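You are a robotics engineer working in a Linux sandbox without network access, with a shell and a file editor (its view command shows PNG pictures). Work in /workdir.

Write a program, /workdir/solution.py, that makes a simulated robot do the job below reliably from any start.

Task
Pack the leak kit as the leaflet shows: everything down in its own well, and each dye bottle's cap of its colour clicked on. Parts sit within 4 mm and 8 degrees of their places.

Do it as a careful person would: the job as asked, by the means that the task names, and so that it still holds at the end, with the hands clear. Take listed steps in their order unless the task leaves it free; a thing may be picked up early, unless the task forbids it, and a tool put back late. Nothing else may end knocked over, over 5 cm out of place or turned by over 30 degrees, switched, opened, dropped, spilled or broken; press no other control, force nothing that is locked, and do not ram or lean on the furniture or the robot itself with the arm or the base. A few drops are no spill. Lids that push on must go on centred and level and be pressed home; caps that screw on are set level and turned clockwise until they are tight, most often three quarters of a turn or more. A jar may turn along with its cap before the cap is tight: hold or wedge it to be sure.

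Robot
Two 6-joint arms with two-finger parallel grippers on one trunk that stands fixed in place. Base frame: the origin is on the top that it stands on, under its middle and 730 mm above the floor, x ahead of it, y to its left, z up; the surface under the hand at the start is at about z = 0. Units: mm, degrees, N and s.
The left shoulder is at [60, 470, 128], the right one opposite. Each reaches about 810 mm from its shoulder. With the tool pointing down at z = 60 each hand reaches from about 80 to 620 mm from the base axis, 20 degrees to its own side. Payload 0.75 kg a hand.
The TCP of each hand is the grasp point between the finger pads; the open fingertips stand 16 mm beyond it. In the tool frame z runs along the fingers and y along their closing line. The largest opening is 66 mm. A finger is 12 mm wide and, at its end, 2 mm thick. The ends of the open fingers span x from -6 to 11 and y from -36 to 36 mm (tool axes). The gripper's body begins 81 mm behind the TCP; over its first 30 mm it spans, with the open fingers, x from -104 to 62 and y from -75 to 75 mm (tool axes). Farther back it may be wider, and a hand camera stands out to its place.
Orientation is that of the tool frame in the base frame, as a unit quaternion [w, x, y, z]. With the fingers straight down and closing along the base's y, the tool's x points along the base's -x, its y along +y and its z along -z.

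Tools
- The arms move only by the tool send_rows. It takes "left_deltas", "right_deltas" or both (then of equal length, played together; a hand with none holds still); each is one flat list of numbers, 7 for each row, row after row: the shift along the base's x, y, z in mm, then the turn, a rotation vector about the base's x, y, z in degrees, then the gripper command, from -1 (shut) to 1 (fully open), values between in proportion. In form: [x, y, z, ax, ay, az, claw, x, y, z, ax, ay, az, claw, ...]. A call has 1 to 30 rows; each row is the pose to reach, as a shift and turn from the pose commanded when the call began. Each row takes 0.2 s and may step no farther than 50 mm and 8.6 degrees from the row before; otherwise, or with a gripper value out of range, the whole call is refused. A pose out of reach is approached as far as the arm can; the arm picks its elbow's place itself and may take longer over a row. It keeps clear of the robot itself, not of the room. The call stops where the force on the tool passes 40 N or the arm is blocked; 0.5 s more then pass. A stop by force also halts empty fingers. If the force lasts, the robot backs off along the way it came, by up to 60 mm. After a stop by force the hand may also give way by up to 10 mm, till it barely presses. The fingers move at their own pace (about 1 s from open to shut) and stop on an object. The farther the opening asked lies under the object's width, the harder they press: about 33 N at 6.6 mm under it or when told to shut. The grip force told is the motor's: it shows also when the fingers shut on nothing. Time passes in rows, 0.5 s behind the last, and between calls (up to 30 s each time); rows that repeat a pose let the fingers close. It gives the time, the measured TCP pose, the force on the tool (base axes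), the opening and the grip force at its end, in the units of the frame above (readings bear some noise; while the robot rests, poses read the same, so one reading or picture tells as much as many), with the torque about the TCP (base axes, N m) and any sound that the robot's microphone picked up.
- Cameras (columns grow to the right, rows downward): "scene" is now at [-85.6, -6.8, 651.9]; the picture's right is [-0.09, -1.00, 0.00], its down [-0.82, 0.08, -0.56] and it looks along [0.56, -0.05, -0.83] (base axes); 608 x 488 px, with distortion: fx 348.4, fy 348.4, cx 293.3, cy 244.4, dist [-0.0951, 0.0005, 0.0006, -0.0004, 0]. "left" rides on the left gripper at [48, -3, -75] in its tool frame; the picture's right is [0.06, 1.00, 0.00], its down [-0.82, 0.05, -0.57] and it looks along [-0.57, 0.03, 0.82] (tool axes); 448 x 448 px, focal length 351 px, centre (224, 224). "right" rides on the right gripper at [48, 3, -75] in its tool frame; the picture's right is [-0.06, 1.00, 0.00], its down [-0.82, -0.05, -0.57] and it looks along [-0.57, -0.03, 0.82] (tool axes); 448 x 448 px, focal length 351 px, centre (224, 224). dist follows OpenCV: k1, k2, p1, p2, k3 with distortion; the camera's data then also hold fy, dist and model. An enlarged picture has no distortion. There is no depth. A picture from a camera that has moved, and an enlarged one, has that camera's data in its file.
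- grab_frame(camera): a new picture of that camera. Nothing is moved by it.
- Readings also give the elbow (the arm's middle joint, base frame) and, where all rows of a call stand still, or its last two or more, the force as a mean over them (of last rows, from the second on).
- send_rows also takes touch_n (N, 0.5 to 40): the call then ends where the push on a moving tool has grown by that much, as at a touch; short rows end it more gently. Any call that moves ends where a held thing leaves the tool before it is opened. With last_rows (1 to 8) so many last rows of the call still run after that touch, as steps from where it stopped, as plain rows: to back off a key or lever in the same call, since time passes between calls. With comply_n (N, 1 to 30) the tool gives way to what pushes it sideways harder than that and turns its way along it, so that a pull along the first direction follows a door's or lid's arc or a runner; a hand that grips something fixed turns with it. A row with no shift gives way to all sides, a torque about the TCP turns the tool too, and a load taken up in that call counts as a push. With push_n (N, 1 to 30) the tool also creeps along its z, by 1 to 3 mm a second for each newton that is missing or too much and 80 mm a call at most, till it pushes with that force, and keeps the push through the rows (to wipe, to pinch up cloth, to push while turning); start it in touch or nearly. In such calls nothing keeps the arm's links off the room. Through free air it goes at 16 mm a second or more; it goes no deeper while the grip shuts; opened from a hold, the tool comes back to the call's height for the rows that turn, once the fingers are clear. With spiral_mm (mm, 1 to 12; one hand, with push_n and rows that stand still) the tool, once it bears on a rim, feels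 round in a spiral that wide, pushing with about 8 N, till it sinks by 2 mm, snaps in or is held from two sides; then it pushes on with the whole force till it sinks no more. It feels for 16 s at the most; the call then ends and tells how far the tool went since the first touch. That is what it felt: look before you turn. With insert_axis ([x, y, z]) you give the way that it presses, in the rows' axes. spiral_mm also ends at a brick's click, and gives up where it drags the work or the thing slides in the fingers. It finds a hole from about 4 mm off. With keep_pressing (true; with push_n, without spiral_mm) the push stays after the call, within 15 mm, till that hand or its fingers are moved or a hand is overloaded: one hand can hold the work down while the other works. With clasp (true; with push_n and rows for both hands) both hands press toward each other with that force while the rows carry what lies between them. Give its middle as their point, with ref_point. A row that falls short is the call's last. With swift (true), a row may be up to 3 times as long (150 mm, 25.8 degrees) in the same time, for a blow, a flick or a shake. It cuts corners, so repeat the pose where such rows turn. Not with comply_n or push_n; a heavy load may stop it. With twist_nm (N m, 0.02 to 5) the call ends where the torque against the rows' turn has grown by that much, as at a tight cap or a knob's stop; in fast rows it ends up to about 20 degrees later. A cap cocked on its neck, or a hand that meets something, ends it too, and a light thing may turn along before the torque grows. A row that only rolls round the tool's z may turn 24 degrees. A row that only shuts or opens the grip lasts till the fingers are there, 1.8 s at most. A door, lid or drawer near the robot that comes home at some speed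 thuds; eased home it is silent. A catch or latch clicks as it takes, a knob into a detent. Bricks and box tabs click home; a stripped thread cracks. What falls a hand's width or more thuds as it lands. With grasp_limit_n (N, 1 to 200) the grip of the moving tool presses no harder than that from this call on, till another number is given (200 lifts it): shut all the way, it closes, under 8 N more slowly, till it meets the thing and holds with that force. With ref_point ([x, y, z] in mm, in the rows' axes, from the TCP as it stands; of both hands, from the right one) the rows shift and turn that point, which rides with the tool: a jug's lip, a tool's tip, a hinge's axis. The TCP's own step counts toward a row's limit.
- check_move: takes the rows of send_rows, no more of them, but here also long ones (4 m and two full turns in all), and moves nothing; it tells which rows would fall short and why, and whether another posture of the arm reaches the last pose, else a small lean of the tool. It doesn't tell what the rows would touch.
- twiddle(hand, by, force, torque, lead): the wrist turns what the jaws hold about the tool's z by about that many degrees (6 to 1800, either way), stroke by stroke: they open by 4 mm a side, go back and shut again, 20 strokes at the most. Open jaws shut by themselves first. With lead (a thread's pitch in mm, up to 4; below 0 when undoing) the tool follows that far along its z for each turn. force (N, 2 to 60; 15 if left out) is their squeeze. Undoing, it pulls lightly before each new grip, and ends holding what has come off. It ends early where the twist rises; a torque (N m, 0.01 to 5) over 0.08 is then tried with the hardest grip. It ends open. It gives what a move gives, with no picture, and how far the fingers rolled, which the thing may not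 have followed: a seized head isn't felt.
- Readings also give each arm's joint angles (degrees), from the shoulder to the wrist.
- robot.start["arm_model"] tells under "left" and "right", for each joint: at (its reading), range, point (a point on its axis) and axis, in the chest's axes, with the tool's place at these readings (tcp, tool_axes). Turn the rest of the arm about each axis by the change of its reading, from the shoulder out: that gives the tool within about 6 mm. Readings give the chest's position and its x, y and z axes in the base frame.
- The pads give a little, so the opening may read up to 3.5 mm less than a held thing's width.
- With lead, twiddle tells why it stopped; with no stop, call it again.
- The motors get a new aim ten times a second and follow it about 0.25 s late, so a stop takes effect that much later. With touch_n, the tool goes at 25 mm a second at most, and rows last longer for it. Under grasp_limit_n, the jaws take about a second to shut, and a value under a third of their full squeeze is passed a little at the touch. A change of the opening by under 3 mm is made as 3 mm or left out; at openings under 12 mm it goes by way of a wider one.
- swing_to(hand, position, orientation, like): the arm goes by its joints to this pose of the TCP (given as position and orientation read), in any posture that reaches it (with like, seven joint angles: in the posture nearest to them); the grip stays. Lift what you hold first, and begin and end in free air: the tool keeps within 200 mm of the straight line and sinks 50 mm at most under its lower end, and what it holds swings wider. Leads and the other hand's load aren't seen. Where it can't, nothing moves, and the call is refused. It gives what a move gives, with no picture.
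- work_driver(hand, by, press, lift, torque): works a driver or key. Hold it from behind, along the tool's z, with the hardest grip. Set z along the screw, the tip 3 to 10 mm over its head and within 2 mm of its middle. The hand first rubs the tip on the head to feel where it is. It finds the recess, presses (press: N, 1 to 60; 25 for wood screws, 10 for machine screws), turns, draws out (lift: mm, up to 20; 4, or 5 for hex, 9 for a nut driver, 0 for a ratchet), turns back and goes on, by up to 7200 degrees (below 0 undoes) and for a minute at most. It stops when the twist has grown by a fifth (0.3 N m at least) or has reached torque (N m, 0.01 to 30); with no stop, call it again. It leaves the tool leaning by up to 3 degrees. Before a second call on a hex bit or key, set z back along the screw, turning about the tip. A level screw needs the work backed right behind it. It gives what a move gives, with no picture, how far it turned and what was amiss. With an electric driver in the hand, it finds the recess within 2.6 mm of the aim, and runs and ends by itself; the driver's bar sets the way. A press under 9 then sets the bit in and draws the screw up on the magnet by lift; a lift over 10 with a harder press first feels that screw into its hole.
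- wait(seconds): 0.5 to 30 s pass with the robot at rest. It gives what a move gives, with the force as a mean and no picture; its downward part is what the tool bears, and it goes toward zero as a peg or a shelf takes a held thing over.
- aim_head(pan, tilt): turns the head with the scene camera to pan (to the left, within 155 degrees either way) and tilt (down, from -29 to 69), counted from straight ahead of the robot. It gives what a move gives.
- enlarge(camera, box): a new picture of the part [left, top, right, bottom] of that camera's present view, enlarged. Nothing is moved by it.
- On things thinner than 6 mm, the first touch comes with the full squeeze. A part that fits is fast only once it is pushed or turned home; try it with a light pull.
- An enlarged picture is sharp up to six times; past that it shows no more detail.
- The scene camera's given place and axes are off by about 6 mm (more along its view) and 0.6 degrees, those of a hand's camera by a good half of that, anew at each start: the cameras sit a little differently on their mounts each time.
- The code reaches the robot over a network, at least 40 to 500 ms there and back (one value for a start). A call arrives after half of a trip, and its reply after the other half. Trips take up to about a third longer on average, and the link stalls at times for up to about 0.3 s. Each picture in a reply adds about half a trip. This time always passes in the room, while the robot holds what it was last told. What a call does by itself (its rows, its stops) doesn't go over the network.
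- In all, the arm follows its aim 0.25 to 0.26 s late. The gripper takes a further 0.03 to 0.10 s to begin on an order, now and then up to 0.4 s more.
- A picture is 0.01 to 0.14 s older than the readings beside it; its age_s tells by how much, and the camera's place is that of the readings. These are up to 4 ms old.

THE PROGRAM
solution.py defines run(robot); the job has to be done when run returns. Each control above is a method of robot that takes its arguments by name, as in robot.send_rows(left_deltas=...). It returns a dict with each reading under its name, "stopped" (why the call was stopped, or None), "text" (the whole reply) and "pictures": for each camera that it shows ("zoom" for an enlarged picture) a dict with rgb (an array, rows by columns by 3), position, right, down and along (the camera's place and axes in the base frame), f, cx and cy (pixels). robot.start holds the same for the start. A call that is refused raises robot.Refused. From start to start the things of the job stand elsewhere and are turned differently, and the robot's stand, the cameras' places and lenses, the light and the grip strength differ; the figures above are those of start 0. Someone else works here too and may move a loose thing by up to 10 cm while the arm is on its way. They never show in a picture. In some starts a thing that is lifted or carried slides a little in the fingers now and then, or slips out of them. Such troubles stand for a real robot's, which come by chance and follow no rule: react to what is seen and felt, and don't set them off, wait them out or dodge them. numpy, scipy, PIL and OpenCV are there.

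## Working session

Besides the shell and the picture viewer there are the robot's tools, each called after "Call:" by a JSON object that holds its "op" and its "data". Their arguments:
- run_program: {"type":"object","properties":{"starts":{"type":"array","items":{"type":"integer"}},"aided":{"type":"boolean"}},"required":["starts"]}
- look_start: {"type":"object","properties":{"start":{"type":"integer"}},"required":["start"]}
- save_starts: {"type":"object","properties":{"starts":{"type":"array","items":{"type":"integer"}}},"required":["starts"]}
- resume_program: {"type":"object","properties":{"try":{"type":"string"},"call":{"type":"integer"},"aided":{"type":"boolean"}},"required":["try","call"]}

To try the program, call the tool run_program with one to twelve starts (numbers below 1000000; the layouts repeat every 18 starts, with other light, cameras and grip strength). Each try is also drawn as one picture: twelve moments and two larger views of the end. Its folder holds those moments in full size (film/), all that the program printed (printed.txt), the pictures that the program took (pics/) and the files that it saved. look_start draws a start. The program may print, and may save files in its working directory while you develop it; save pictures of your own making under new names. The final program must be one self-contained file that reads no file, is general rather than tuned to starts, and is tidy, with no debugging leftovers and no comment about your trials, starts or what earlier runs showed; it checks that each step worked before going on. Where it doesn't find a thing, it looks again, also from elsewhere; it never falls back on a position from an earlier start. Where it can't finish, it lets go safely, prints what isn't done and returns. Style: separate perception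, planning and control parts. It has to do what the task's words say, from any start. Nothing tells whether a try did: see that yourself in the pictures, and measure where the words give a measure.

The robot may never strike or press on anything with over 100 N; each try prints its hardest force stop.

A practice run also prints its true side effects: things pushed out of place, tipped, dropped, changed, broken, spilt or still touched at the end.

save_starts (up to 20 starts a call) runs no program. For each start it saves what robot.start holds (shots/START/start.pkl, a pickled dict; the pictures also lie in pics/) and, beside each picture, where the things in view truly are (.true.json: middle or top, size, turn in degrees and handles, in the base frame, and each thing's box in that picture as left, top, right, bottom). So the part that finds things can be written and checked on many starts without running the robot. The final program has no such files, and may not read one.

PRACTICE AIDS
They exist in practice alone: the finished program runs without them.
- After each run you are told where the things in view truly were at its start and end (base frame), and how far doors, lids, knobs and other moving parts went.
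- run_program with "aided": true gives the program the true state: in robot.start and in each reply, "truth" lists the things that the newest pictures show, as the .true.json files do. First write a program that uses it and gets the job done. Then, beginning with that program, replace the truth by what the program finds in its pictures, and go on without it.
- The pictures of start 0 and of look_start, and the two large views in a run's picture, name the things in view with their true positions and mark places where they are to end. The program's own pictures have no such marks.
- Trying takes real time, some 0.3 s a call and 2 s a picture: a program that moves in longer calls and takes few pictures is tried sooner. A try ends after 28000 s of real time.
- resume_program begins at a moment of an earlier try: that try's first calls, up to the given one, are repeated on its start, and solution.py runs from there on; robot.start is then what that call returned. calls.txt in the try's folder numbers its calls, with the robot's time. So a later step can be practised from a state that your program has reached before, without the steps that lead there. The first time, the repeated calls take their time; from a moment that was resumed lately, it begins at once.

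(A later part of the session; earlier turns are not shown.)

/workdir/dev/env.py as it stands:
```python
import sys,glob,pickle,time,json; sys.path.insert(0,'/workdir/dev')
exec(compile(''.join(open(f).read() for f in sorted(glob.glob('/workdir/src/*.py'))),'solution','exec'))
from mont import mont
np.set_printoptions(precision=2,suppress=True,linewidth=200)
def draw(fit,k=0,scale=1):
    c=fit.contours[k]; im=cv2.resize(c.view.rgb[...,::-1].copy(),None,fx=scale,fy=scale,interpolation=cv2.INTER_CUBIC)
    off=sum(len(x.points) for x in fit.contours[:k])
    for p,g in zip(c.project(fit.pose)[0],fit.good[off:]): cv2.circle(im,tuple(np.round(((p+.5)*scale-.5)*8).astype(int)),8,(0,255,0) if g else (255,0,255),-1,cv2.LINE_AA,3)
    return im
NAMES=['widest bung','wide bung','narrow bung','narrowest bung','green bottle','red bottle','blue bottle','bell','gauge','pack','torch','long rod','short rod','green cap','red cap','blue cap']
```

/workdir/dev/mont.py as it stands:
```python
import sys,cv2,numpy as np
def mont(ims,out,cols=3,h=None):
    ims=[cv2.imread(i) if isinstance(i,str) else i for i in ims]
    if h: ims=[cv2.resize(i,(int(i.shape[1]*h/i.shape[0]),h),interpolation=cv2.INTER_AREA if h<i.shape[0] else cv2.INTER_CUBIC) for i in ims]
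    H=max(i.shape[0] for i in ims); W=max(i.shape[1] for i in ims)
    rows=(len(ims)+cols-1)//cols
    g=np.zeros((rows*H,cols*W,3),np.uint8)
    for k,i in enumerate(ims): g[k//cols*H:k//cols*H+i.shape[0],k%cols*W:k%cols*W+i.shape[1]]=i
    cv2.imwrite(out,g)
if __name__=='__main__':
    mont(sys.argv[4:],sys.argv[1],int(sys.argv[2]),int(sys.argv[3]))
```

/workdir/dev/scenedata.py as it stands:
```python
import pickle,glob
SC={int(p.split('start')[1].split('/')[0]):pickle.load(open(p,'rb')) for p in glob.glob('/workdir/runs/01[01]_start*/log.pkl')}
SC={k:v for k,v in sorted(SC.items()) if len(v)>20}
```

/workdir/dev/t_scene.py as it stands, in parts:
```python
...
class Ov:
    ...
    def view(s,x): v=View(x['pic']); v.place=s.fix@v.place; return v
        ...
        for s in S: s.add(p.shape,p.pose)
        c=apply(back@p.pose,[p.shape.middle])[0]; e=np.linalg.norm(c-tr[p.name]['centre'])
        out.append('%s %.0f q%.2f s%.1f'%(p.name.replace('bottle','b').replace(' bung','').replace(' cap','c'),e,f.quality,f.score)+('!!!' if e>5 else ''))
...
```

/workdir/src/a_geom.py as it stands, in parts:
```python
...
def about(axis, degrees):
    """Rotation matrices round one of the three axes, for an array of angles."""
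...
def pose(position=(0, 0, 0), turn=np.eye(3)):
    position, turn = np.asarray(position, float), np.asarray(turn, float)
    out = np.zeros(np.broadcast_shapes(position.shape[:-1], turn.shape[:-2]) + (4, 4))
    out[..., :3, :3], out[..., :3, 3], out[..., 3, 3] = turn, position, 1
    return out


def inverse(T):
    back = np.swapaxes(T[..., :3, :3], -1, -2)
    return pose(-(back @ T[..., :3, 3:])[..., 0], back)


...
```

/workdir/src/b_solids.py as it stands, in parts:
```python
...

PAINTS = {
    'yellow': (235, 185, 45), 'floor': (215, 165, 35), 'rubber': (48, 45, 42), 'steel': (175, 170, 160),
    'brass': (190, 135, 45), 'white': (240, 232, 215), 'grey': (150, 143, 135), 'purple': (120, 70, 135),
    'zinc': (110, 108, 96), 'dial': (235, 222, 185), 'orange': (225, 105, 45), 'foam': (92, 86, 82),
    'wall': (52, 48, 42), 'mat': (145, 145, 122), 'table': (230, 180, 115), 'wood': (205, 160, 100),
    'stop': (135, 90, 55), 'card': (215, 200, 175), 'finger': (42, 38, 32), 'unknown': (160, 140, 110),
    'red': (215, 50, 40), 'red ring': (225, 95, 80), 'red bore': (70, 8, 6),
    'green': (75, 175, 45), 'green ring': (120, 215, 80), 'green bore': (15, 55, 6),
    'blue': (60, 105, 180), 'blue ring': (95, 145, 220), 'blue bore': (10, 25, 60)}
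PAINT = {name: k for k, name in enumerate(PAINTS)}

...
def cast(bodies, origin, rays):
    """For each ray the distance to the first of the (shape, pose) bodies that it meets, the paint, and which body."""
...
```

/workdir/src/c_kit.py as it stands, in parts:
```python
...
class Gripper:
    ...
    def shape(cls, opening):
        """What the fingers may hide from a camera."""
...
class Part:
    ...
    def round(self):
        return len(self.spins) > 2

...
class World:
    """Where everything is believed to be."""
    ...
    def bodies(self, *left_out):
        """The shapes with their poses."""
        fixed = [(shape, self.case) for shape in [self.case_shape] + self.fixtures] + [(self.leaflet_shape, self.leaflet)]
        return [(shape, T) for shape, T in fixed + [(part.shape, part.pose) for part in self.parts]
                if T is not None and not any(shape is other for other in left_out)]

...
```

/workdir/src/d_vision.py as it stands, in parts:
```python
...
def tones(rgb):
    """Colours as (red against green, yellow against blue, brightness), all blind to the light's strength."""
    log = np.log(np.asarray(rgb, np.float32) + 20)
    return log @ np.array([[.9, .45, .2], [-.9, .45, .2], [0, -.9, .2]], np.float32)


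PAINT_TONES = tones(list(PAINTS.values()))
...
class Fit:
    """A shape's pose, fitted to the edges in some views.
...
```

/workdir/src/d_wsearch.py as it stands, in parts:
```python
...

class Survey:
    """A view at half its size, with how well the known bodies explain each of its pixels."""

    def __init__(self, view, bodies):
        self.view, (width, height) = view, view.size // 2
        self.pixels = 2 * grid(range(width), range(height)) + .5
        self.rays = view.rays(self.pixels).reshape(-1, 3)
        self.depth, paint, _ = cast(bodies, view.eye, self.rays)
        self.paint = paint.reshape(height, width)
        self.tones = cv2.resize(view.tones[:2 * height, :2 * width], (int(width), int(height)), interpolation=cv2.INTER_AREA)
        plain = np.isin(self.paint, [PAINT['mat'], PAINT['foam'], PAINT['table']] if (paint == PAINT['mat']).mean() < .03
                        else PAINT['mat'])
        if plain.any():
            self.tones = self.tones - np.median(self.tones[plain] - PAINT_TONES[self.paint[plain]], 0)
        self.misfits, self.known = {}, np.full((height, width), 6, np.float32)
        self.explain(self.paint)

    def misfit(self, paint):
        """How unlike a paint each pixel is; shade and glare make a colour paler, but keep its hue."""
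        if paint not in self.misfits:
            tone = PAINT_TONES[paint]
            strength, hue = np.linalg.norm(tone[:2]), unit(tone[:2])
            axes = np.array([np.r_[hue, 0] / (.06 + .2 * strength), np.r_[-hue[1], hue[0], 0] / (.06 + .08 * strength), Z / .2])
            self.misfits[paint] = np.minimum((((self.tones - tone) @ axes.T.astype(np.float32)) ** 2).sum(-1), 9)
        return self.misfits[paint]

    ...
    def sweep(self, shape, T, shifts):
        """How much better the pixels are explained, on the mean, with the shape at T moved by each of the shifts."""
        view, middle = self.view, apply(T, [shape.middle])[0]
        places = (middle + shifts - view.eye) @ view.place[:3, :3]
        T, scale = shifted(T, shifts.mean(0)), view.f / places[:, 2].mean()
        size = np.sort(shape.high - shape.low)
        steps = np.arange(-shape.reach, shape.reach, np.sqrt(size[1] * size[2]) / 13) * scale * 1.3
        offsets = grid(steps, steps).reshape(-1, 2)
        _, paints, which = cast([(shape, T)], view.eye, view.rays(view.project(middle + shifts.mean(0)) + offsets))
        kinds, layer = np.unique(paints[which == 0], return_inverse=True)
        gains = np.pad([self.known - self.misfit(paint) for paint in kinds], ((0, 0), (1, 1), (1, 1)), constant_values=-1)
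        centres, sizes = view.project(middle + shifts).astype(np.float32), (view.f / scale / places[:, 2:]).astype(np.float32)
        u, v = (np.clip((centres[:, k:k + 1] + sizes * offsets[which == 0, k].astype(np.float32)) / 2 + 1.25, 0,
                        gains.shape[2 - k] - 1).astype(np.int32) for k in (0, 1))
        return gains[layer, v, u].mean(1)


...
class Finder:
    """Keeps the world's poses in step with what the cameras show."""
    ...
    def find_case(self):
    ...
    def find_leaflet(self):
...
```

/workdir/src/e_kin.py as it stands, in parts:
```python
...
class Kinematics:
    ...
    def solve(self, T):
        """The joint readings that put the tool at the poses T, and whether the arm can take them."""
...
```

```bash
cd /workdir/dev; cat > truth.py <<'E'
from env import *
def true_pose(p,t):
    c=np.array(t['centre'],float)
    if 'rod' in p.name or p.name=='torch': return [pose(c,about(2,t['yaw']-90)@about(0,-90))]
    if t['tilt']>60: return [pose(c,about(2,t['yaw']+a)@LYING)@pose(-p.shape.middle) for a in(0,90,180,270)]
    return [pose(c,about(2,t['yaw']+a))@pose(-p.shape.middle) for a in((0,180) if p.name=='gauge' else (0,))]
E
cat > t_tones.py <<'E'
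from t_scene import *
from truth import *
import collections
D=collections.defaultdict(list); PO={}
for k in SC:
    L=SC[k]; W=World(); ov=Ov(L); F=Finder(W,ov)
    tr=dict(zip(NAMES,L[1]['truth'])); rod=tr['long rod']['centre']; C=pose([rod[0]-172,rod[1]-15,42])
    F.find_case(); F.find_leaflet(); to=W.case@inverse(C); out=[]
    zs=dict(zip(NAMES,[x for x in L if x['tag']=='thing']))
    for p in W.parts:
        v=ov.view(zs[p.name]); gs=true_pose(p,tr[p.name])
        fs=[Fit([v],p.shape,to@T,W.bodies(p.shape),[3,3,1,1,1,5],3) for T in gs]; j=int(np.argmax([f.quality for f in fs])); p.pose=fs[j].pose
        out.append('%s %d %.2f'%(p.name[:7],j,fs[j].quality))
    print(k,' | '.join(out)); PO[k]={p.name:p.pose for p in W.parts}
    B=W.bodies()
    for x in L:
        if x['tag']!='tile': continue
        s=Survey(ov.view(x),B); _,_,which=cast(B,s.view.eye,s.rays); which=which.reshape(s.paint.shape)
        for pi in np.unique(s.paint):
            m=cv2.erode((s.paint==pi).astype(np.uint8),np.ones((2,2),np.uint8))>0
            if m.sum()>3: a=s.tones[m]; D[list(PAINTS)[pi]].append(a[::len(a)//300+1])
pickle.dump(PO,open('../tmp/po.pkl','wb'))
for n,a in D.items():
    a=np.vstack(a); q=np.percentile(a,[16,50,84],axis=0); print('%-11s'%n,PAINT_TONES[PAINT[n]],q[1],(q[2]-q[0])/2,np.round(np.exp(np.linalg.solve(np.array([[.9,.45,.2],[-.9,.45,.2],[0,-.9,.2]]).T,q[1]))-20))
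E
python3 t_tones.py
```

```text
2 widest  0 0.69 | wide bu 0 0.86 | narrow  0 0.73 | narrowe 0 0.51 | pack 0 0.88 | gauge 0 0.75 | bell 0 0.56 | long ro 0 0.62 | short r 0 0.70 | torch 0 0.73 | blue bo 0 0.92 | red bot 0 0.99 | green b 0 0.98 | blue ca 0 0.85 | red cap 0 0.81 | green c 0 0.90
4 widest  0 0.69 | wide bu 0 0.86 | narrow  0 0.65 | narrowe 0 0.55 | pack 0 0.85 | gauge 0 0.79 | bell 0 0.80 | long ro 0 0.71 | short r 0 0.70 | torch 0 0.78 | blue bo 0 0.98 | red bot 1 0.82 | green b 0 0.91 | blue ca 1 0.85 | red cap 3 0.86 | green c 1 0.79
7 widest  0 0.44 | wide bu 0 0.36 | narrow  0 0.75 | narrowe 0 0.67 | pack 0 0.40 | gauge 0 0.78 | bell 0 0.67 | long ro 0 0.56 | short r 0 0.67 | torch 0 0.76 | blue bo 0 0.90 | red bot 0 0.99 | green b 0 0.89 | blue ca 0 0.80 | red cap 0 0.79 | green c 0 0.95
8 widest  0 0.61 | wide bu 0 0.88 | narrow  0 0.70 | narrowe 0 0.54 | pack 0 0.76 | gauge 0 0.81 | bell 0 0.79 | long ro 0 0.57 | short r 0 0.52 | torch 0 0.62 | blue bo 0 0.87 | red bot 0 1.00 | green b 0 0.96 | blue ca 0 0.86 | red cap 0 0.94 | green c 0 0.74
9 widest  0 0.69 | wide bu 0 0.70 | narrow  0 0.76 | narrowe 0 0.63 | pack 0 0.95 | gauge 0 0.84 | bell 0 0.63 | long ro 0 0.72 | short r 0 0.69 | torch 0 0.74 | blue bo 3 0.89 | red bot 0 0.99 | green b 0 0.96 | blue ca 1 0.25 | red cap 2 0.45 | green c 1 0.15
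13 widest  0 0.66 | wide bu 0 0.82 | narrow  0 0.75 | narrowe 0 0.70 | pack 0 0.71 | gauge 0 0.80 | bell 0 0.73 | long ro 0 0.46 | short r 0 0.40 | torch 0 0.69 | blue bo 0 0.97 | red bot 1 0.93 | green b 0 0.89 | blue ca 0 0.24 | red cap 3 0.17 | green c 2 0.32
14 widest  0 0.63 | wide bu 0 0.77 | narrow  0 0.87 | narrowe 0 0.60 | pack 0 0.78 | gauge 0 0.75 | bell 0 0.51 | long ro 0 0.64 | short r 0 0.44 | torch 0 0.72 | blue bo 1 0.83 | red bot 0 1.00 | green b 0 0.99 | blue ca 0 0.83 | red cap 0 0.88 | green c 0 0.83
yellow      [0.2  1.13 3.01] [0.21 1.11 2.88] [0.09 0.42 0.2 ] [186. 142.  33.]
rubber      [0.04 0.06 2.5 ] [0.11 0.25 2.3 ] [0.06 0.14 0.12] [34. 28. 19.]
steel       [0.02 0.06 3.14] [0.05 0.16 3.  ] [0.04 0.07 0.21] [141. 132. 111.]
brass       [0.27 0.92 2.91] [0.24 0.78 2.83] [0.06 0.17 0.15] [152. 112.  43.]
white       [0.03 0.08 3.31] [0.05 0.16 3.17] [0.05 0.11 0.17] [196. 184. 156.]
grey        [0.04 0.06 3.05] [0.01 0.07 2.99] [0.04 0.09 0.13] [131. 129. 120.]
zinc        [0.01 0.1  2.89] [0.04 0.18 2.74] [0.05 0.07 0.13] [85. 80. 63.]
dial        [0.05 0.17 3.27] [0.02 0.13 3.3 ] [0.03 0.05 0.06] [238. 232. 200.]
mat         [-0.    0.14  3.03] [-0.    0.13  3.03] [0.01 0.02 0.07] [145. 145. 122.]
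table       [0.2  0.45 3.15] [0.16 0.4  3.13] [0.05 0.09 0.07] [215. 176. 118.]
card        [0.06 0.14 3.23] [0.06 0.17 3.05] [0.03 0.06 0.21] [158. 148. 124.]
unknown     [0.11 0.24 3.03] [0.14 0.33 3.05] [0.04 0.11 0.13] [177. 148. 106.]
red         [1.09 0.68 2.76] [0.85 0.6  2.75] [0.13 0.1  0.19] [175.  55.  42.]
green       [-0.65  0.67  2.8 ] [-0.41  0.57  2.7 ] [0.08 0.12 0.2 ] [ 69. 120.  39.]
blue        [-0.4  -0.62  2.9 ] [-0.26 -0.41  2.85] [0.12 0.17 0.2 ] [ 65.  94. 136.]
floor       [0.22 1.2  2.94] [0.19 0.96 2.89] [0.03 0.13 0.19] [175. 138.  40.]
orange      [0.61 0.89 2.9 ] [0.59 0.86 2.73] [0.11 0.2  0.19] [160.  74.  30.]
foam        [0.05 0.06 2.8 ] [0.05 0.09 2.77] [0.02 0.04 0.06] [87. 82. 75.]
wall        [0.05 0.11 2.52] [0.1  0.21 2.27] [0.06 0.19 0.17] [30. 25. 18.]
wood        [0.2  0.47 3.08] [0.18 0.41 2.79] [0.04 0.07 0.16] [114.  90.  57.]
stop        [0.31 0.5  2.81] [0.35 0.57 2.59] [0.08 0.14 0.2 ] [92. 56. 29.]
red ring    [0.68 0.47 2.97] [0.63 0.42 2.92] [0.14 0.08 0.06] [196.  88.  76.]
green ring  [-0.47  0.54  3.  ] [-0.37  0.43  2.98] [0.07 0.07 0.06] [119. 188.  85.]
blue ring   [-0.32 -0.5   3.07] [-0.26 -0.4   2.95] [0.07 0.1  0.08] [ 82. 115. 162.]
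purple      [ 0.4  -0.29  2.9 ] [ 0.22 -0.16  2.84] [0.03 0.06 0.18] [101.  75. 108.]
red bore    [1.05 0.59 2.22] [0.92 0.58 2.13] [0.01 0.03 0.06] [52.  6.  3.]
green bore  [-0.69  0.61  2.23] [0.02 0.78 2.5 ] [0.2  0.2  0.01] [67. 65. 16.]
blue bore   [-0.36 -0.7   2.32] [-0.25 -0.46  2.65] [0.01 0.03 0.07] [41. 60. 97.]
```

```bash
cd /workdir; python3 - <<'E'
s=open('src/b_solids.py').read()
a=s.index('PAINTS = {'); b=s.index('PAINT = {')
s=s[:a]+'''PAINTS = {
    'yellow': (200, 155, 35), 'floor': (185, 145, 38), 'rubber': (38, 33, 26), 'steel': (150, 141, 122),
    'brass': (165, 120, 42), 'white': (215, 203, 178), 'grey': (135, 131, 122), 'purple': (105, 72, 116),
    'zinc': (88, 84, 68), 'dial': (238, 230, 198), 'orange': (175, 80, 32), 'foam': (87, 82, 76),
    'wall': (36, 32, 25), 'mat': (145, 145, 122), 'table': (218, 176, 116), 'wood': (160, 125, 78),
    'stop': (100, 62, 34), 'card': (170, 160, 136), 'finger': (42, 38, 32), 'unknown': (177, 148, 106),
    'red': (185, 52, 40), 'red ring': (205, 90, 77), 'red bore': (55, 7, 4),
    'green': (70, 132, 40), 'green ring': (119, 195, 84), 'green bore': (15, 45, 6),
    'blue': (62, 96, 148), 'blue ring': (85, 122, 178), 'blue bore': (12, 24, 48)}
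'''+s[b:]
open('src/b_solids.py','w').write(s)
s=open('src/d_wsearch.py').read()
s=s.replace("self.misfits, self.known = {}, np.full((height, width), 6, np.float32)","self.misfits, self.known = {}, np.where(self.paint == PAINT['unknown'], 3, 6).astype(np.float32)")
s=s.replace("np.r_[hue, 0] / (.06 + .2 * strength), np.r_[-hue[1], hue[0], 0] / (.06 + .08 * strength), Z / .2])",
"np.r_[hue, 0] / (.12 + .25 * strength), np.r_[-hue[1], hue[0], 0] / (.06 + .08 * strength), Z / .27])\n            axes *= 2 if paint in PLAIN else 1")
s=s.replace("class Survey:","PLAIN = [PAINT[name] for name in ('mat', 'foam', 'table')]\n\n\nclass Survey:")
s=s.replace("[PAINT['mat'], PAINT['foam'], PAINT['table']] if (paint == PAINT['mat']).mean() < .03\n                        else PAINT['mat'])","PLAIN if (paint == PAINT['mat']).mean() < .03 else PAINT['mat'])")
s=s.replace("kinds, layer = np.unique(paints[which == 0], return_inverse=True)","kinds, layer, counts = np.unique(paints[which == 0], return_inverse=True, return_counts=True)")
s=s.replace("        return gains[layer, v, u].mean(1)","        return gains[layer, v, u] @ (counts[layer] ** -.5 / np.sqrt(counts).sum())")
open('src/d_wsearch.py','w').write(s)
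s=open('dev/t_scene.py').read()
s=s.replace("e=np.linalg.norm(c-tr[p.name]['centre'])","e=min(np.linalg.norm(c-t['centre']) for t in L[1]['truth'] if t['name'].split()[-1]==p.name.split()[-1] and (p.name.split()[-1] in('cap','bottle') or t is tr[p.name]))")
open('dev/t_scene.py','w').write(s)
E
cd dev; (timeout 550 python3 t_scene.py 4 9 2 > ../tmp/o1 &  timeout 550 python3 t_scene.py 13 14 7 8 > ../tmp/o2; wait); cat ../tmp/o1 ../tmp/o2
```

```text
4 True [-1.2  -0.62  0.    0.    0.    0.16] 0.6 True [ 198.7  -100.57    0.49] -3.0 0.9
   widest 3 q0.81 s3.6 | bell 1 q0.88 s3.2 | gauge 776 q0.29 s3.4!!! | wide 2 q0.85 s4.1 | narrow 2 q0.88 s3.7 | torch 13 q0.85 s4.2!!! | blue b 1 q0.90 s3.1 | red b 1 q0.86 s4.2 | green b 1 q0.90 s2.4 | pack 409 q0.41 s3.6!!! | narrowest 3 q0.77 s4.1 | long rod 7 q0.46 s3.0!!! | short rod 341 q0.13 s2.6!!! | bluec 2 q0.95 s5.4 | redc 1 q0.98 s2.2 | greenc 1 q0.84 s4.3 t 2.4 63.2
9 True [ 0.5  -9.46  0.    0.    0.   -0.25] 0.5 True [ 186.67 -111.91    0.23] -2.1 0.9
   widest 2 q0.73 s2.6 | bell 1 q0.76 s2.8 | gauge 1 q0.62 s4.7 | wide 226 q0.17 s2.4!!! | narrow 2 q0.85 s3.5 | torch 12 q0.81 s4.2!!! | blue b 1 q0.92 s4.0 | red b 2 q0.98 s4.2 | green b 1 q0.94 s3.4 | pack 2 q0.47 s3.8 | narrowest 216 q0.37 s1.9!!! | long rod 8 q0.67 s2.5!!! | short rod 578 q0.14 s2.8!!! | bluec 0 q0.89 s5.4 | redc 44 q0.52 s0.8!!! | greenc 1 q0.57 s4.2 t 2.2 57.1
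2 True [14.13 -4.14  0.    0.    0.    0.03] 0.7 True [193.45  -9.86   0.49] -4.0 1.0
   widest 2 q0.85 s3.5 | bell 1 q0.66 s2.8 | gauge 1 q0.76 s4.4 | wide 1 q0.85 s3.8 | narrow 1 q0.80 s3.2 | torch 12 q0.93 s4.0!!! | blue b 1 q0.91 s2.7 | red b 1 q0.98 s4.0 | green b 1 q0.95 s3.1 | pack 2 q0.81 s2.8 | narrowest 20 q0.90 s1.6!!! | long rod 9 q0.53 s2.5!!! | short rod 413 q0.25 s3.0!!! | bluec 0 q0.87 s5.1 | redc 1 q0.98 s4.5 | greenc 0 q0.83 s4.9 t 2.1 55.2
13 True [9.54 7.76 0.   0.   0.   0.43] 0.6 True [206.6  -70.72   0.4 ] 11.7 0.8
   widest 2 q0.76 s2.3 | bell 1 q0.76 s3.4 | gauge 981 q0.12 s3.0!!! | wide 2 q0.84 s4.2 | narrow 2 q0.82 s3.1 | torch 13 q0.83 s4.2!!! | blue b 1 q0.94 s3.2 | red b 2 q0.92 s2.3 | green b 2 q0.89 s3.4 | pack 275 q0.33 s4.0!!! | narrowest 1 q0.70 s3.6 | long rod 8 q0.55 s3.0!!! | short rod 426 q0.24 s2.5!!! | bluec 1 q0.88 s5.2 | redc 2 q0.81 s4.2 | greenc 2 q1.00 s4.6 t 2.1 62.8
14 True [ 8.35  7.61  0.    0.    0.   -0.21] 0.6 True [185.33 -28.18   0.52] 1.3 0.9
   widest 2 q0.84 s2.8 | bell 1 q0.73 s2.1 | gauge 1 q0.77 s4.5 | wide 1 q0.82 s1.7 | narrow 1 q0.83 s3.8 | torch 11 q0.82 s3.9!!! | blue b 1 q0.89 s3.3 | red b 1 q0.99 s3.5 | green b 2 q0.91 s3.2 | pack 283 q0.29 s3.5!!! | narrowest 2 q0.87 s4.2 | long rod 7 q0.39 s2.5!!! | short rod 419 q0.18 s2.6!!! | bluec 0 q0.97 s5.4 | redc 1 q0.98 s4.6 | greenc 1 q0.86 s4.5 t 1.8 56.5
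7 True [-5.16  2.5   0.    0.    0.    0.39] 0.8 True [181.19 157.64   0.23] -1.4 1.1
   widest 3 q0.72 s1.6 | bell 2 q0.92 s3.5 | gauge 872 q0.00 s3.9!!! | wide 4 q0.42 s3.2 | narrow 2 q0.70 s2.3 | torch 11 q0.75 s3.7!!! | blue b 1 q0.87 s2.1 | red b 0 q0.98 s3.9 | green b 2 q0.85 s2.9 | pack 77 q0.21 s4.6!!! | narrowest 3 q0.84 s3.8 | long rod 520 q0.07 s3.3!!! | short rod 504 q0.15 s3.3!!! | bluec 2 q0.99 s5.1 | redc 21 q0.85 s2.1!!! | greenc 2 q0.87 s4.6 t 1.9 56.4
8 True [ 2.75 18.24  0.    0.    0.   -0.05] 0.5 True [188.99 -61.33   0.34] 1.3 0.8
   widest 3 q0.91 s3.4 | bell 2 q0.79 s2.9 | gauge 1 q0.74 s4.5 | wide 1 q0.90 s4.7 | narrow 1 q0.80 s3.3 | torch 12 q0.91 s4.2!!! | blue b 1 q0.87 s1.5 | red b 1 q0.99 s3.4 | green b 2 q0.95 s3.0 | pack 3 q0.89 s3.4 | narrowest 3 q0.91 s3.8 | long rod 7 q0.45 s2.3!!! | short rod 389 q0.18 s2.6!!! | bluec 1 q0.97 s5.0 | redc 1 q1.00 s4.9 | greenc 1 q0.79 s5.4 t 1.3 26.1
```

```bash
cd /workdir; ls; ls src dev runs; wc -l src/*.py
```

```text
dev
pics
runs
shots
solution.py
src
start0
tmp
dev:
armfit.py
ba.py
base.py
caseba.py
caseba2.py
casefit.py
clear0.py
env.py
fake.py
lagfit.py
mont.py
p1.py
p2.py
p3.py
p4.py
scenedata.py
shapefit.py
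shapes.py
t_scene.py
t_tones.py
truth.py

runs:
002_start1
003_start0
004_start0
005_start0
006_start0
007_start0
007_start18
007_start36
008_start0
008_start18
008_start36
009_start0
009_start18
010_start1
010_start2
010_start3
010_start4
010_start5
010_start6
010_start7
010_start8
010_start9
011_start13
011_start14
011_start4

src:
a_geom.py
b_solids.py
c_kit.py
d_vision.py
d_wsearch.py
e_kin.py
g_arm.py
   92 src/a_geom.py
  236 src/b_solids.py
  227 src/c_kit.py
  153 src/d_vision.py
  164 src/d_wsearch.py
   84 src/e_kin.py
  122 src/g_arm.py
 1078 total
```

```bash
cd /workdir; cat src/a_geom.py src/b_solids.py
```

```text
import cv2
import numpy as np
from scipy.spatial.transform import Rotation

# ======================================================================================
# Geometry: poses are 4 x 4 matrices, lengths mm, angles degrees
# ======================================================================================

X, Y, Z = np.eye(3)
DOWN = np.diag([-1., 1, -1])


def rot(vector):
    return Rotation.from_rotvec(np.radians(np.asarray(vector, float))).as_matrix()


def about(axis, degrees):
    """Rotation matrices round one of the three axes, for an array of angles."""
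    a = np.radians(degrees)
    i, j = (axis + 1) % 3, (axis + 2) % 3
    out = np.zeros(np.shape(a) + (3, 3))
    out[..., axis, axis] = 1
    out[..., i, i] = out[..., j, j] = np.cos(a)
    out[..., j, i], out[..., i, j] = np.sin(a), -np.sin(a)
    return out


def rotvec(matrix):
    return np.degrees(Rotation.from_matrix(matrix[..., :3, :3]).as_rotvec())


def pose(position=(0, 0, 0), turn=np.eye(3)):
    position, turn = np.asarray(position, float), np.asarray(turn, float)
    out = np.zeros(np.broadcast_shapes(position.shape[:-1], turn.shape[:-2]) + (4, 4))
    out[..., :3, :3], out[..., :3, 3], out[..., 3, 3] = turn, position, 1
    return out


def inverse(T):
    back = np.swapaxes(T[..., :3, :3], -1, -2)
    return pose(-(back @ T[..., :3, 3:])[..., 0], back)


def apply(T, points):
    return np.asarray(points, float) @ np.swapaxes(T[..., :3, :3], -1, -2) + T[..., None, :3, 3]


def shifted(T, shift):
    return pose(T[..., :3, 3] + shift, T[..., :3, :3])


def turned(T, turn, about):
    """T turned about a point that is given in the same frame as T."""
    return pose(about + turn @ (T[:3, 3] - about), turn @ T[:3, :3])


def spin(axis, degrees):
    return pose(turn=about(axis, degrees))


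def twist(six):
    return pose(six[:3], rot(six[3:]))


def difference(A, B):
    """The shift and the turn (rotation vector) from pose B to pose A."""
    return np.concatenate([A[..., :3, 3] - B[..., :3, 3], rotvec(A @ inverse(B))], -1)


def grid(xs, ys):
    return np.stack(np.meshgrid(xs, ys), -1).astype(float)


def unit(v):
    return v / (np.linalg.norm(v, axis=-1, keepdims=True) + 1e-12)


def wrap(angle, period=360):
    return (angle + period / 2) % period - period / 2


def angle_between(a, b):
    return np.degrees(np.arccos(np.clip((unit(a) * unit(b)).sum(-1), -1, 1)))


def swing(a, b):
    """The least rotation that takes direction a to direction b."""
    return rot(unit(np.cross(a, b)) * angle_between(a, b))


def heading(v):
    return np.degrees(np.arctan2(v[1], v[0]))


# ======================================================================================
# Shapes: convex solids that can be hit by rays and that know their edges
# ======================================================================================

PAINTS = {
    'yellow': (200, 155, 35), 'floor': (185, 145, 38), 'rubber': (38, 33, 26), 'steel': (150, 141, 122),
    'brass': (165, 120, 42), 'white': (215, 203, 178), 'grey': (135, 131, 122), 'purple': (105, 72, 116),
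    'zinc': (88, 84, 68), 'dial': (238, 230, 198), 'orange': (175, 80, 32), 'foam': (87, 82, 76),
    'wall': (36, 32, 25), 'mat': (145, 145, 122), 'table': (218, 176, 116), 'wood': (160, 125, 78),
    'stop': (100, 62, 34), 'card': (170, 160, 136), 'finger': (42, 38, 32), 'unknown': (177, 148, 106),
    'red': (185, 52, 40), 'red ring': (205, 90, 77), 'red bore': (55, 7, 4),
    'green': (70, 132, 40), 'green ring': (119, 195, 84), 'green bore': (15, 45, 6),
    'blue': (62, 96, 148), 'blue ring': (85, 122, 178), 'blue bore': (12, 24, 48)}
PAINT = {name: k for k, name in enumerate(PAINTS)}


def outline(corners, spacing):
    """Points along a closed polygon, with the direction of its sides."""
    points, ways = [], []
    for a, b in zip(corners, np.roll(corners, -1, 0)):
        n = max(2, int(np.linalg.norm(b - a) / spacing))
        points.append(a + (b - a) * (np.arange(n)[:, None] + .5) / n)
        ways.append(np.tile(unit(b - a), (n, 1)))
    return np.vstack(points), np.vstack(ways)


def circle(radius, z, spacing, centre=(0, 0)):
    a = np.linspace(0, 2 * np.pi, max(16, int(2 * np.pi * radius / spacing)), endpoint=False)
    points = np.c_[centre[0] + radius * np.cos(a), centre[1] + radius * np.sin(a), np.full(len(a), z)]
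    return points, np.c_[-np.sin(a), np.cos(a), 0 * a]


def joined(curves):
    return tuple(np.vstack(column) for column in zip(*curves))


class Convex:
    """A convex solid: the space behind all of its planes."""

    def set_planes(self, normals, offsets, place, paint):
        self.place, self.paint = place, PAINT[paint]
        self.normals = (normals @ place[:3, :3].T).astype(np.float32)
        self.offsets = (offsets + self.normals @ place[:3, 3]).astype(np.float32)

    def placed(self, curve):
        return apply(self.place, curve[0]), curve[1] @ self.place[:3, :3].T

    def hit(self, origin, rays):
        """How far each ray goes till it enters the solid (inf if it misses), and the paint met there."""
        rate = self.normals @ rays.T.astype(np.float32)
        rate[np.abs(rate) < 1e-9] = 1e-9
        t = (self.offsets - self.normals @ origin.astype(np.float32))[:, None] / rate
        enter, leave = np.where(rate < 0, t, -np.inf).max(0), np.where(rate > 0, t, np.inf).min(0)
        return np.where((enter < leave) & (enter > 0), enter, np.inf), self.paint

    def edges(self, eye):
        return self.creases

    def distance(self, points):
        """How far the points lie outside, never more than they truly do."""
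        return (self.normals @ points.T - self.offsets[:, None]).max(0)


class Prism(Convex):
    """A solid between two convex polygons with corresponding corners."""

    def __init__(self, lower, upper, paint, place=np.eye(4), spacing=2.5):
        lower, upper = np.array(lower, float), np.array(upper, float)
        sides = [np.array([lower[k - 1], lower[k], upper[k], upper[k - 1]]) for k in range(len(lower))]
        faces, middle = [lower, upper] + sides, np.vstack([lower, upper]).mean(0)
        normals = np.array([unit(np.cross(f - f.mean(0), np.roll(f, -1, 0) - f.mean(0)).sum(0)) for f in faces])
        centres = np.array([f.mean(0) for f in faces])
        normals *= np.sign(((centres - middle) * normals).sum(1))[:, None]
        self.set_planes(normals, (normals * centres).sum(1), place, paint)
        uprights = [[part[:len(part) // 2] for part in outline(np.array(ends), spacing)] for ends in zip(lower, upper)]
        self.creases = self.placed(joined([outline(lower, spacing), outline(upper, spacing)] + uprights))


def block(xs, ys, zs, paint, place=np.eye(4), spacing=2.5):
    ring = [(xs[0], ys[0]), (xs[1], ys[0]), (xs[1], ys[1]), (xs[0], ys[1])]
    return Prism([(*c, zs[0]) for c in ring], [(*c, zs[1]) for c in ring], paint, place, spacing)


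class Cone(Convex):
    """A cylinder or cut-off cone round the z axis of its place."""

    def __init__(self, r0, z0, r1, z1, paint, place=np.eye(4), spacing=2.):
        self.r0, self.z0, self.z1, self.slope = r0, z0, z1, (r1 - r0) / (z1 - z0)
        a = np.linspace(0, 2 * np.pi, 24, endpoint=False)
        normals = np.vstack([np.c_[np.cos(a), np.sin(a), np.full(24, -self.slope)], -Z, Z])
        self.set_planes(normals, np.r_[np.full(24, r0 - self.slope * z0), -z0, z1], place, paint)
        self.creases = self.placed(joined([circle(r0, z0, spacing), circle(r1, z1, spacing)]))
        n = max(1, int((z1 - z0) / spacing))
        self.levels = z0 + (z1 - z0) * (np.arange(n) + .5) / n

    def edges(self, eye):
        """The two rims, and the two lines where the side turns away from the eye."""
        eye = (eye - self.place[:3, 3]) @ self.place[:3, :3]
        cosine = (self.r0 + self.slope * (eye[2] - self.z0)) / (np.hypot(*eye[:2]) + 1e-9)
        if abs(cosine) >= 1:
            return self.creases
        curves, r = [self.creases], self.r0 + self.slope * (self.levels - self.z0)
        for a in np.arctan2(eye[1], eye[0]) + np.array([-1, 1]) * np.arccos(cosine):
            way = unit(np.array([self.slope * np.cos(a), self.slope * np.sin(a), 1]))
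            curves.append(self.placed((np.c_[r * np.cos(a), r * np.sin(a), self.levels], np.tile(way, (len(r), 1)))))
        return joined(curves)

    def distance(self, points):
        x, y, z = ((points - self.place[:3, 3]) @ self.place[:3, :3]).T
        side = np.hypot(x, y) - self.r0 - self.slope * (np.clip(z, self.z0, self.z1) - self.z0)
        side, end = side / np.hypot(1, self.slope * (side > 0)), np.maximum(self.z0 - z, z - self.z1)
        return np.hypot(np.maximum(side, 0), np.maximum(end, 0)) + np.minimum(np.maximum(side, end), 0)


class Cup(Cone):
    """A cylinder that is open at the end z1, with a floor at the given level."""

    def __init__(self, radius, z0, z1, paint, bore, level, floor, place=np.eye(4)):
        super().__init__(radius, z0, radius, z1, paint, place)
        self.bore, self.level, self.floor = bore, level, PAINT[floor]
        self.creases = joined([self.creases] + [self.placed(circle(bore, z, 2.)) for z in (z1, level)])

    def hit(self, origin, rays):
        t, paint = super().hit(origin, rays)
        origin, rays = (origin - self.place[:3, 3]) @ self.place[:3, :3], rays @ self.place[:3, :3]
        mouth, bottom = ((z - origin[2]) / np.minimum(rays[:, 2], -1e-9) for z in (self.z1, self.level))
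        enters, lands = (np.linalg.norm(origin[:2] + s[:, None] * rays[:, :2], axis=1) < self.bore for s in (mouth, bottom))
        enters &= mouth > 0
        return np.where(enters, np.where(lands, bottom, (mouth + bottom) / 2), t), np.where(enters & lands, self.floor, paint)


def lathe(profile, place=np.eye(4), spacing=2.):
    """A turned shape from (radius, height, paint) corners; the paint is that of the stretch below a corner."""
    return [Cone(a[0], a[1], b[0], b[1], b[2], place, spacing) for a, b in zip(profile, profile[1:]) if b[1] > a[1]]


class Well:
    """A round (size: radius) or square-cornered (size: half sides) cut in the foam."""

    def __init__(self, x, y, size, depth, ring=None):
        self.centre, self.size, self.depth, self.ring = np.array([x, y], float), np.array(size, float), depth, ring

    def holds(self, xy):
        if self.size.ndim:
            return (np.abs(xy - self.centre) < self.size).all(-1)
        return np.linalg.norm(xy - self.centre, axis=-1) < self.size

    def rim(self, z, spacing=3.):
        if not self.size.ndim:
            return circle(self.size, z, spacing, self.centre)
        corners = self.centre + self.size * np.array([(-1, -1), (1, -1), (1, 1), (-1, 1)])
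        return outline(np.c_[corners, np.full(4, z)], spacing)


class Foam:
    """The foam of the case, its top at z = 0, with its wells and the coloured rings round some of them."""

    def __init__(self, half, wells, ring):
        self.half, self.wells, self.ring = np.array(half), wells, ring
        curves = [well.rim(z) for well in wells for z in (0, -well.depth)]
        curves += [circle(r, 0, 3., well.centre) for well in wells if well.ring for r in ring]
        self.creases = joined(curves + [Well(0, 0, half, 0).rim(0, 6.)])

    def edges(self, eye):
        return self.creases

    def distance(self, points):
        return np.maximum(points[:, 2], (np.abs(points[:, :2]) - self.half).max(1))

    def hit(self, origin, rays):
        fall = np.minimum(rays[:, 2], -1e-9)

        def meet(z):
            t = (z - origin[2]) / fall
            return t, origin[:2] + t[:, None] * rays[:, :2]

        t, top = meet(0)
        met = (np.abs(top) < self.half).all(1) & (t > 0)
        level, paint = t.copy(), np.full(len(rays), PAINT['foam'])
        for depth in {well.depth for well in self.wells}:
            group = [well for well in self.wells if well.depth == depth]
            deep, low = meet(-depth)
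            opening = np.any([well.holds(top) for well in group], 0)
            paint[opening] = PAINT['wall']
            share = np.zeros(len(rays))
            inside = opening.copy()
            for s in np.linspace(0, 1, 7)[1:]:
                inside[inside] = np.any([well.holds((top + s * (low - top))[inside]) for well in group], 0)
                share[inside] = s
            paint[inside] = PAINT['floor']
            t[opening] += (share * (deep - level))[opening]
        for well in self.wells:
            if well.ring:
                r = np.linalg.norm(top - well.centre, axis=1)
                paint[(r > self.ring[0]) & (r < self.ring[1])] = PAINT[well.ring + ' ring']
        return np.where(met, t, np.inf), paint


class Shape:
    """Solids that move as one."""

    def __init__(self, solids):
        self.solids = solids
        points = np.vstack([solid.creases[0] for solid in solids])
        self.low, self.high = points.min(0), points.max(0)
        self.middle = (self.low + self.high) / 2
        self.reach = np.linalg.norm(points - self.middle, axis=1).max() + 1

    def edges(self, eye):
        return joined([solid.edges(eye) for solid in self.solids])

    def distance(self, points, enough):
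        """How far the points lie outside; beyond enough it is only known that they do."""
        gap = np.maximum(self.low - points, points - self.high).max(1)
        near = np.flatnonzero(gap < enough)
        if len(near):
            gap[near] = np.min([solid.distance(points[near]) for solid in self.solids], 0)
        return gap


def cast(bodies, origin, rays):
    """For each ray the distance to the first of the (shape, pose) bodies that it meets, the paint, and which body."""
    depth = np.full(len(rays), np.inf)
    paint, which = np.full(len(rays), PAINT['unknown']), np.full(len(rays), -1)
    for k, (shape, T) in enumerate(bodies):
        start, ways = (origin - T[:3, 3]) @ T[:3, :3], rays @ T[:3, :3]
        to_middle = shape.middle - start
        near = np.flatnonzero(to_middle @ to_middle - (ways @ to_middle) ** 2 < shape.reach ** 2)
        for solid in shape.solids if len(near) else ():
            t, met = solid.hit(start, ways[near])
            first = t < depth[near]
            index = near[first]
            depth[index], paint[index], which[index] = t[first], met[first] if np.ndim(met) else met, k
    return depth, paint, which
```

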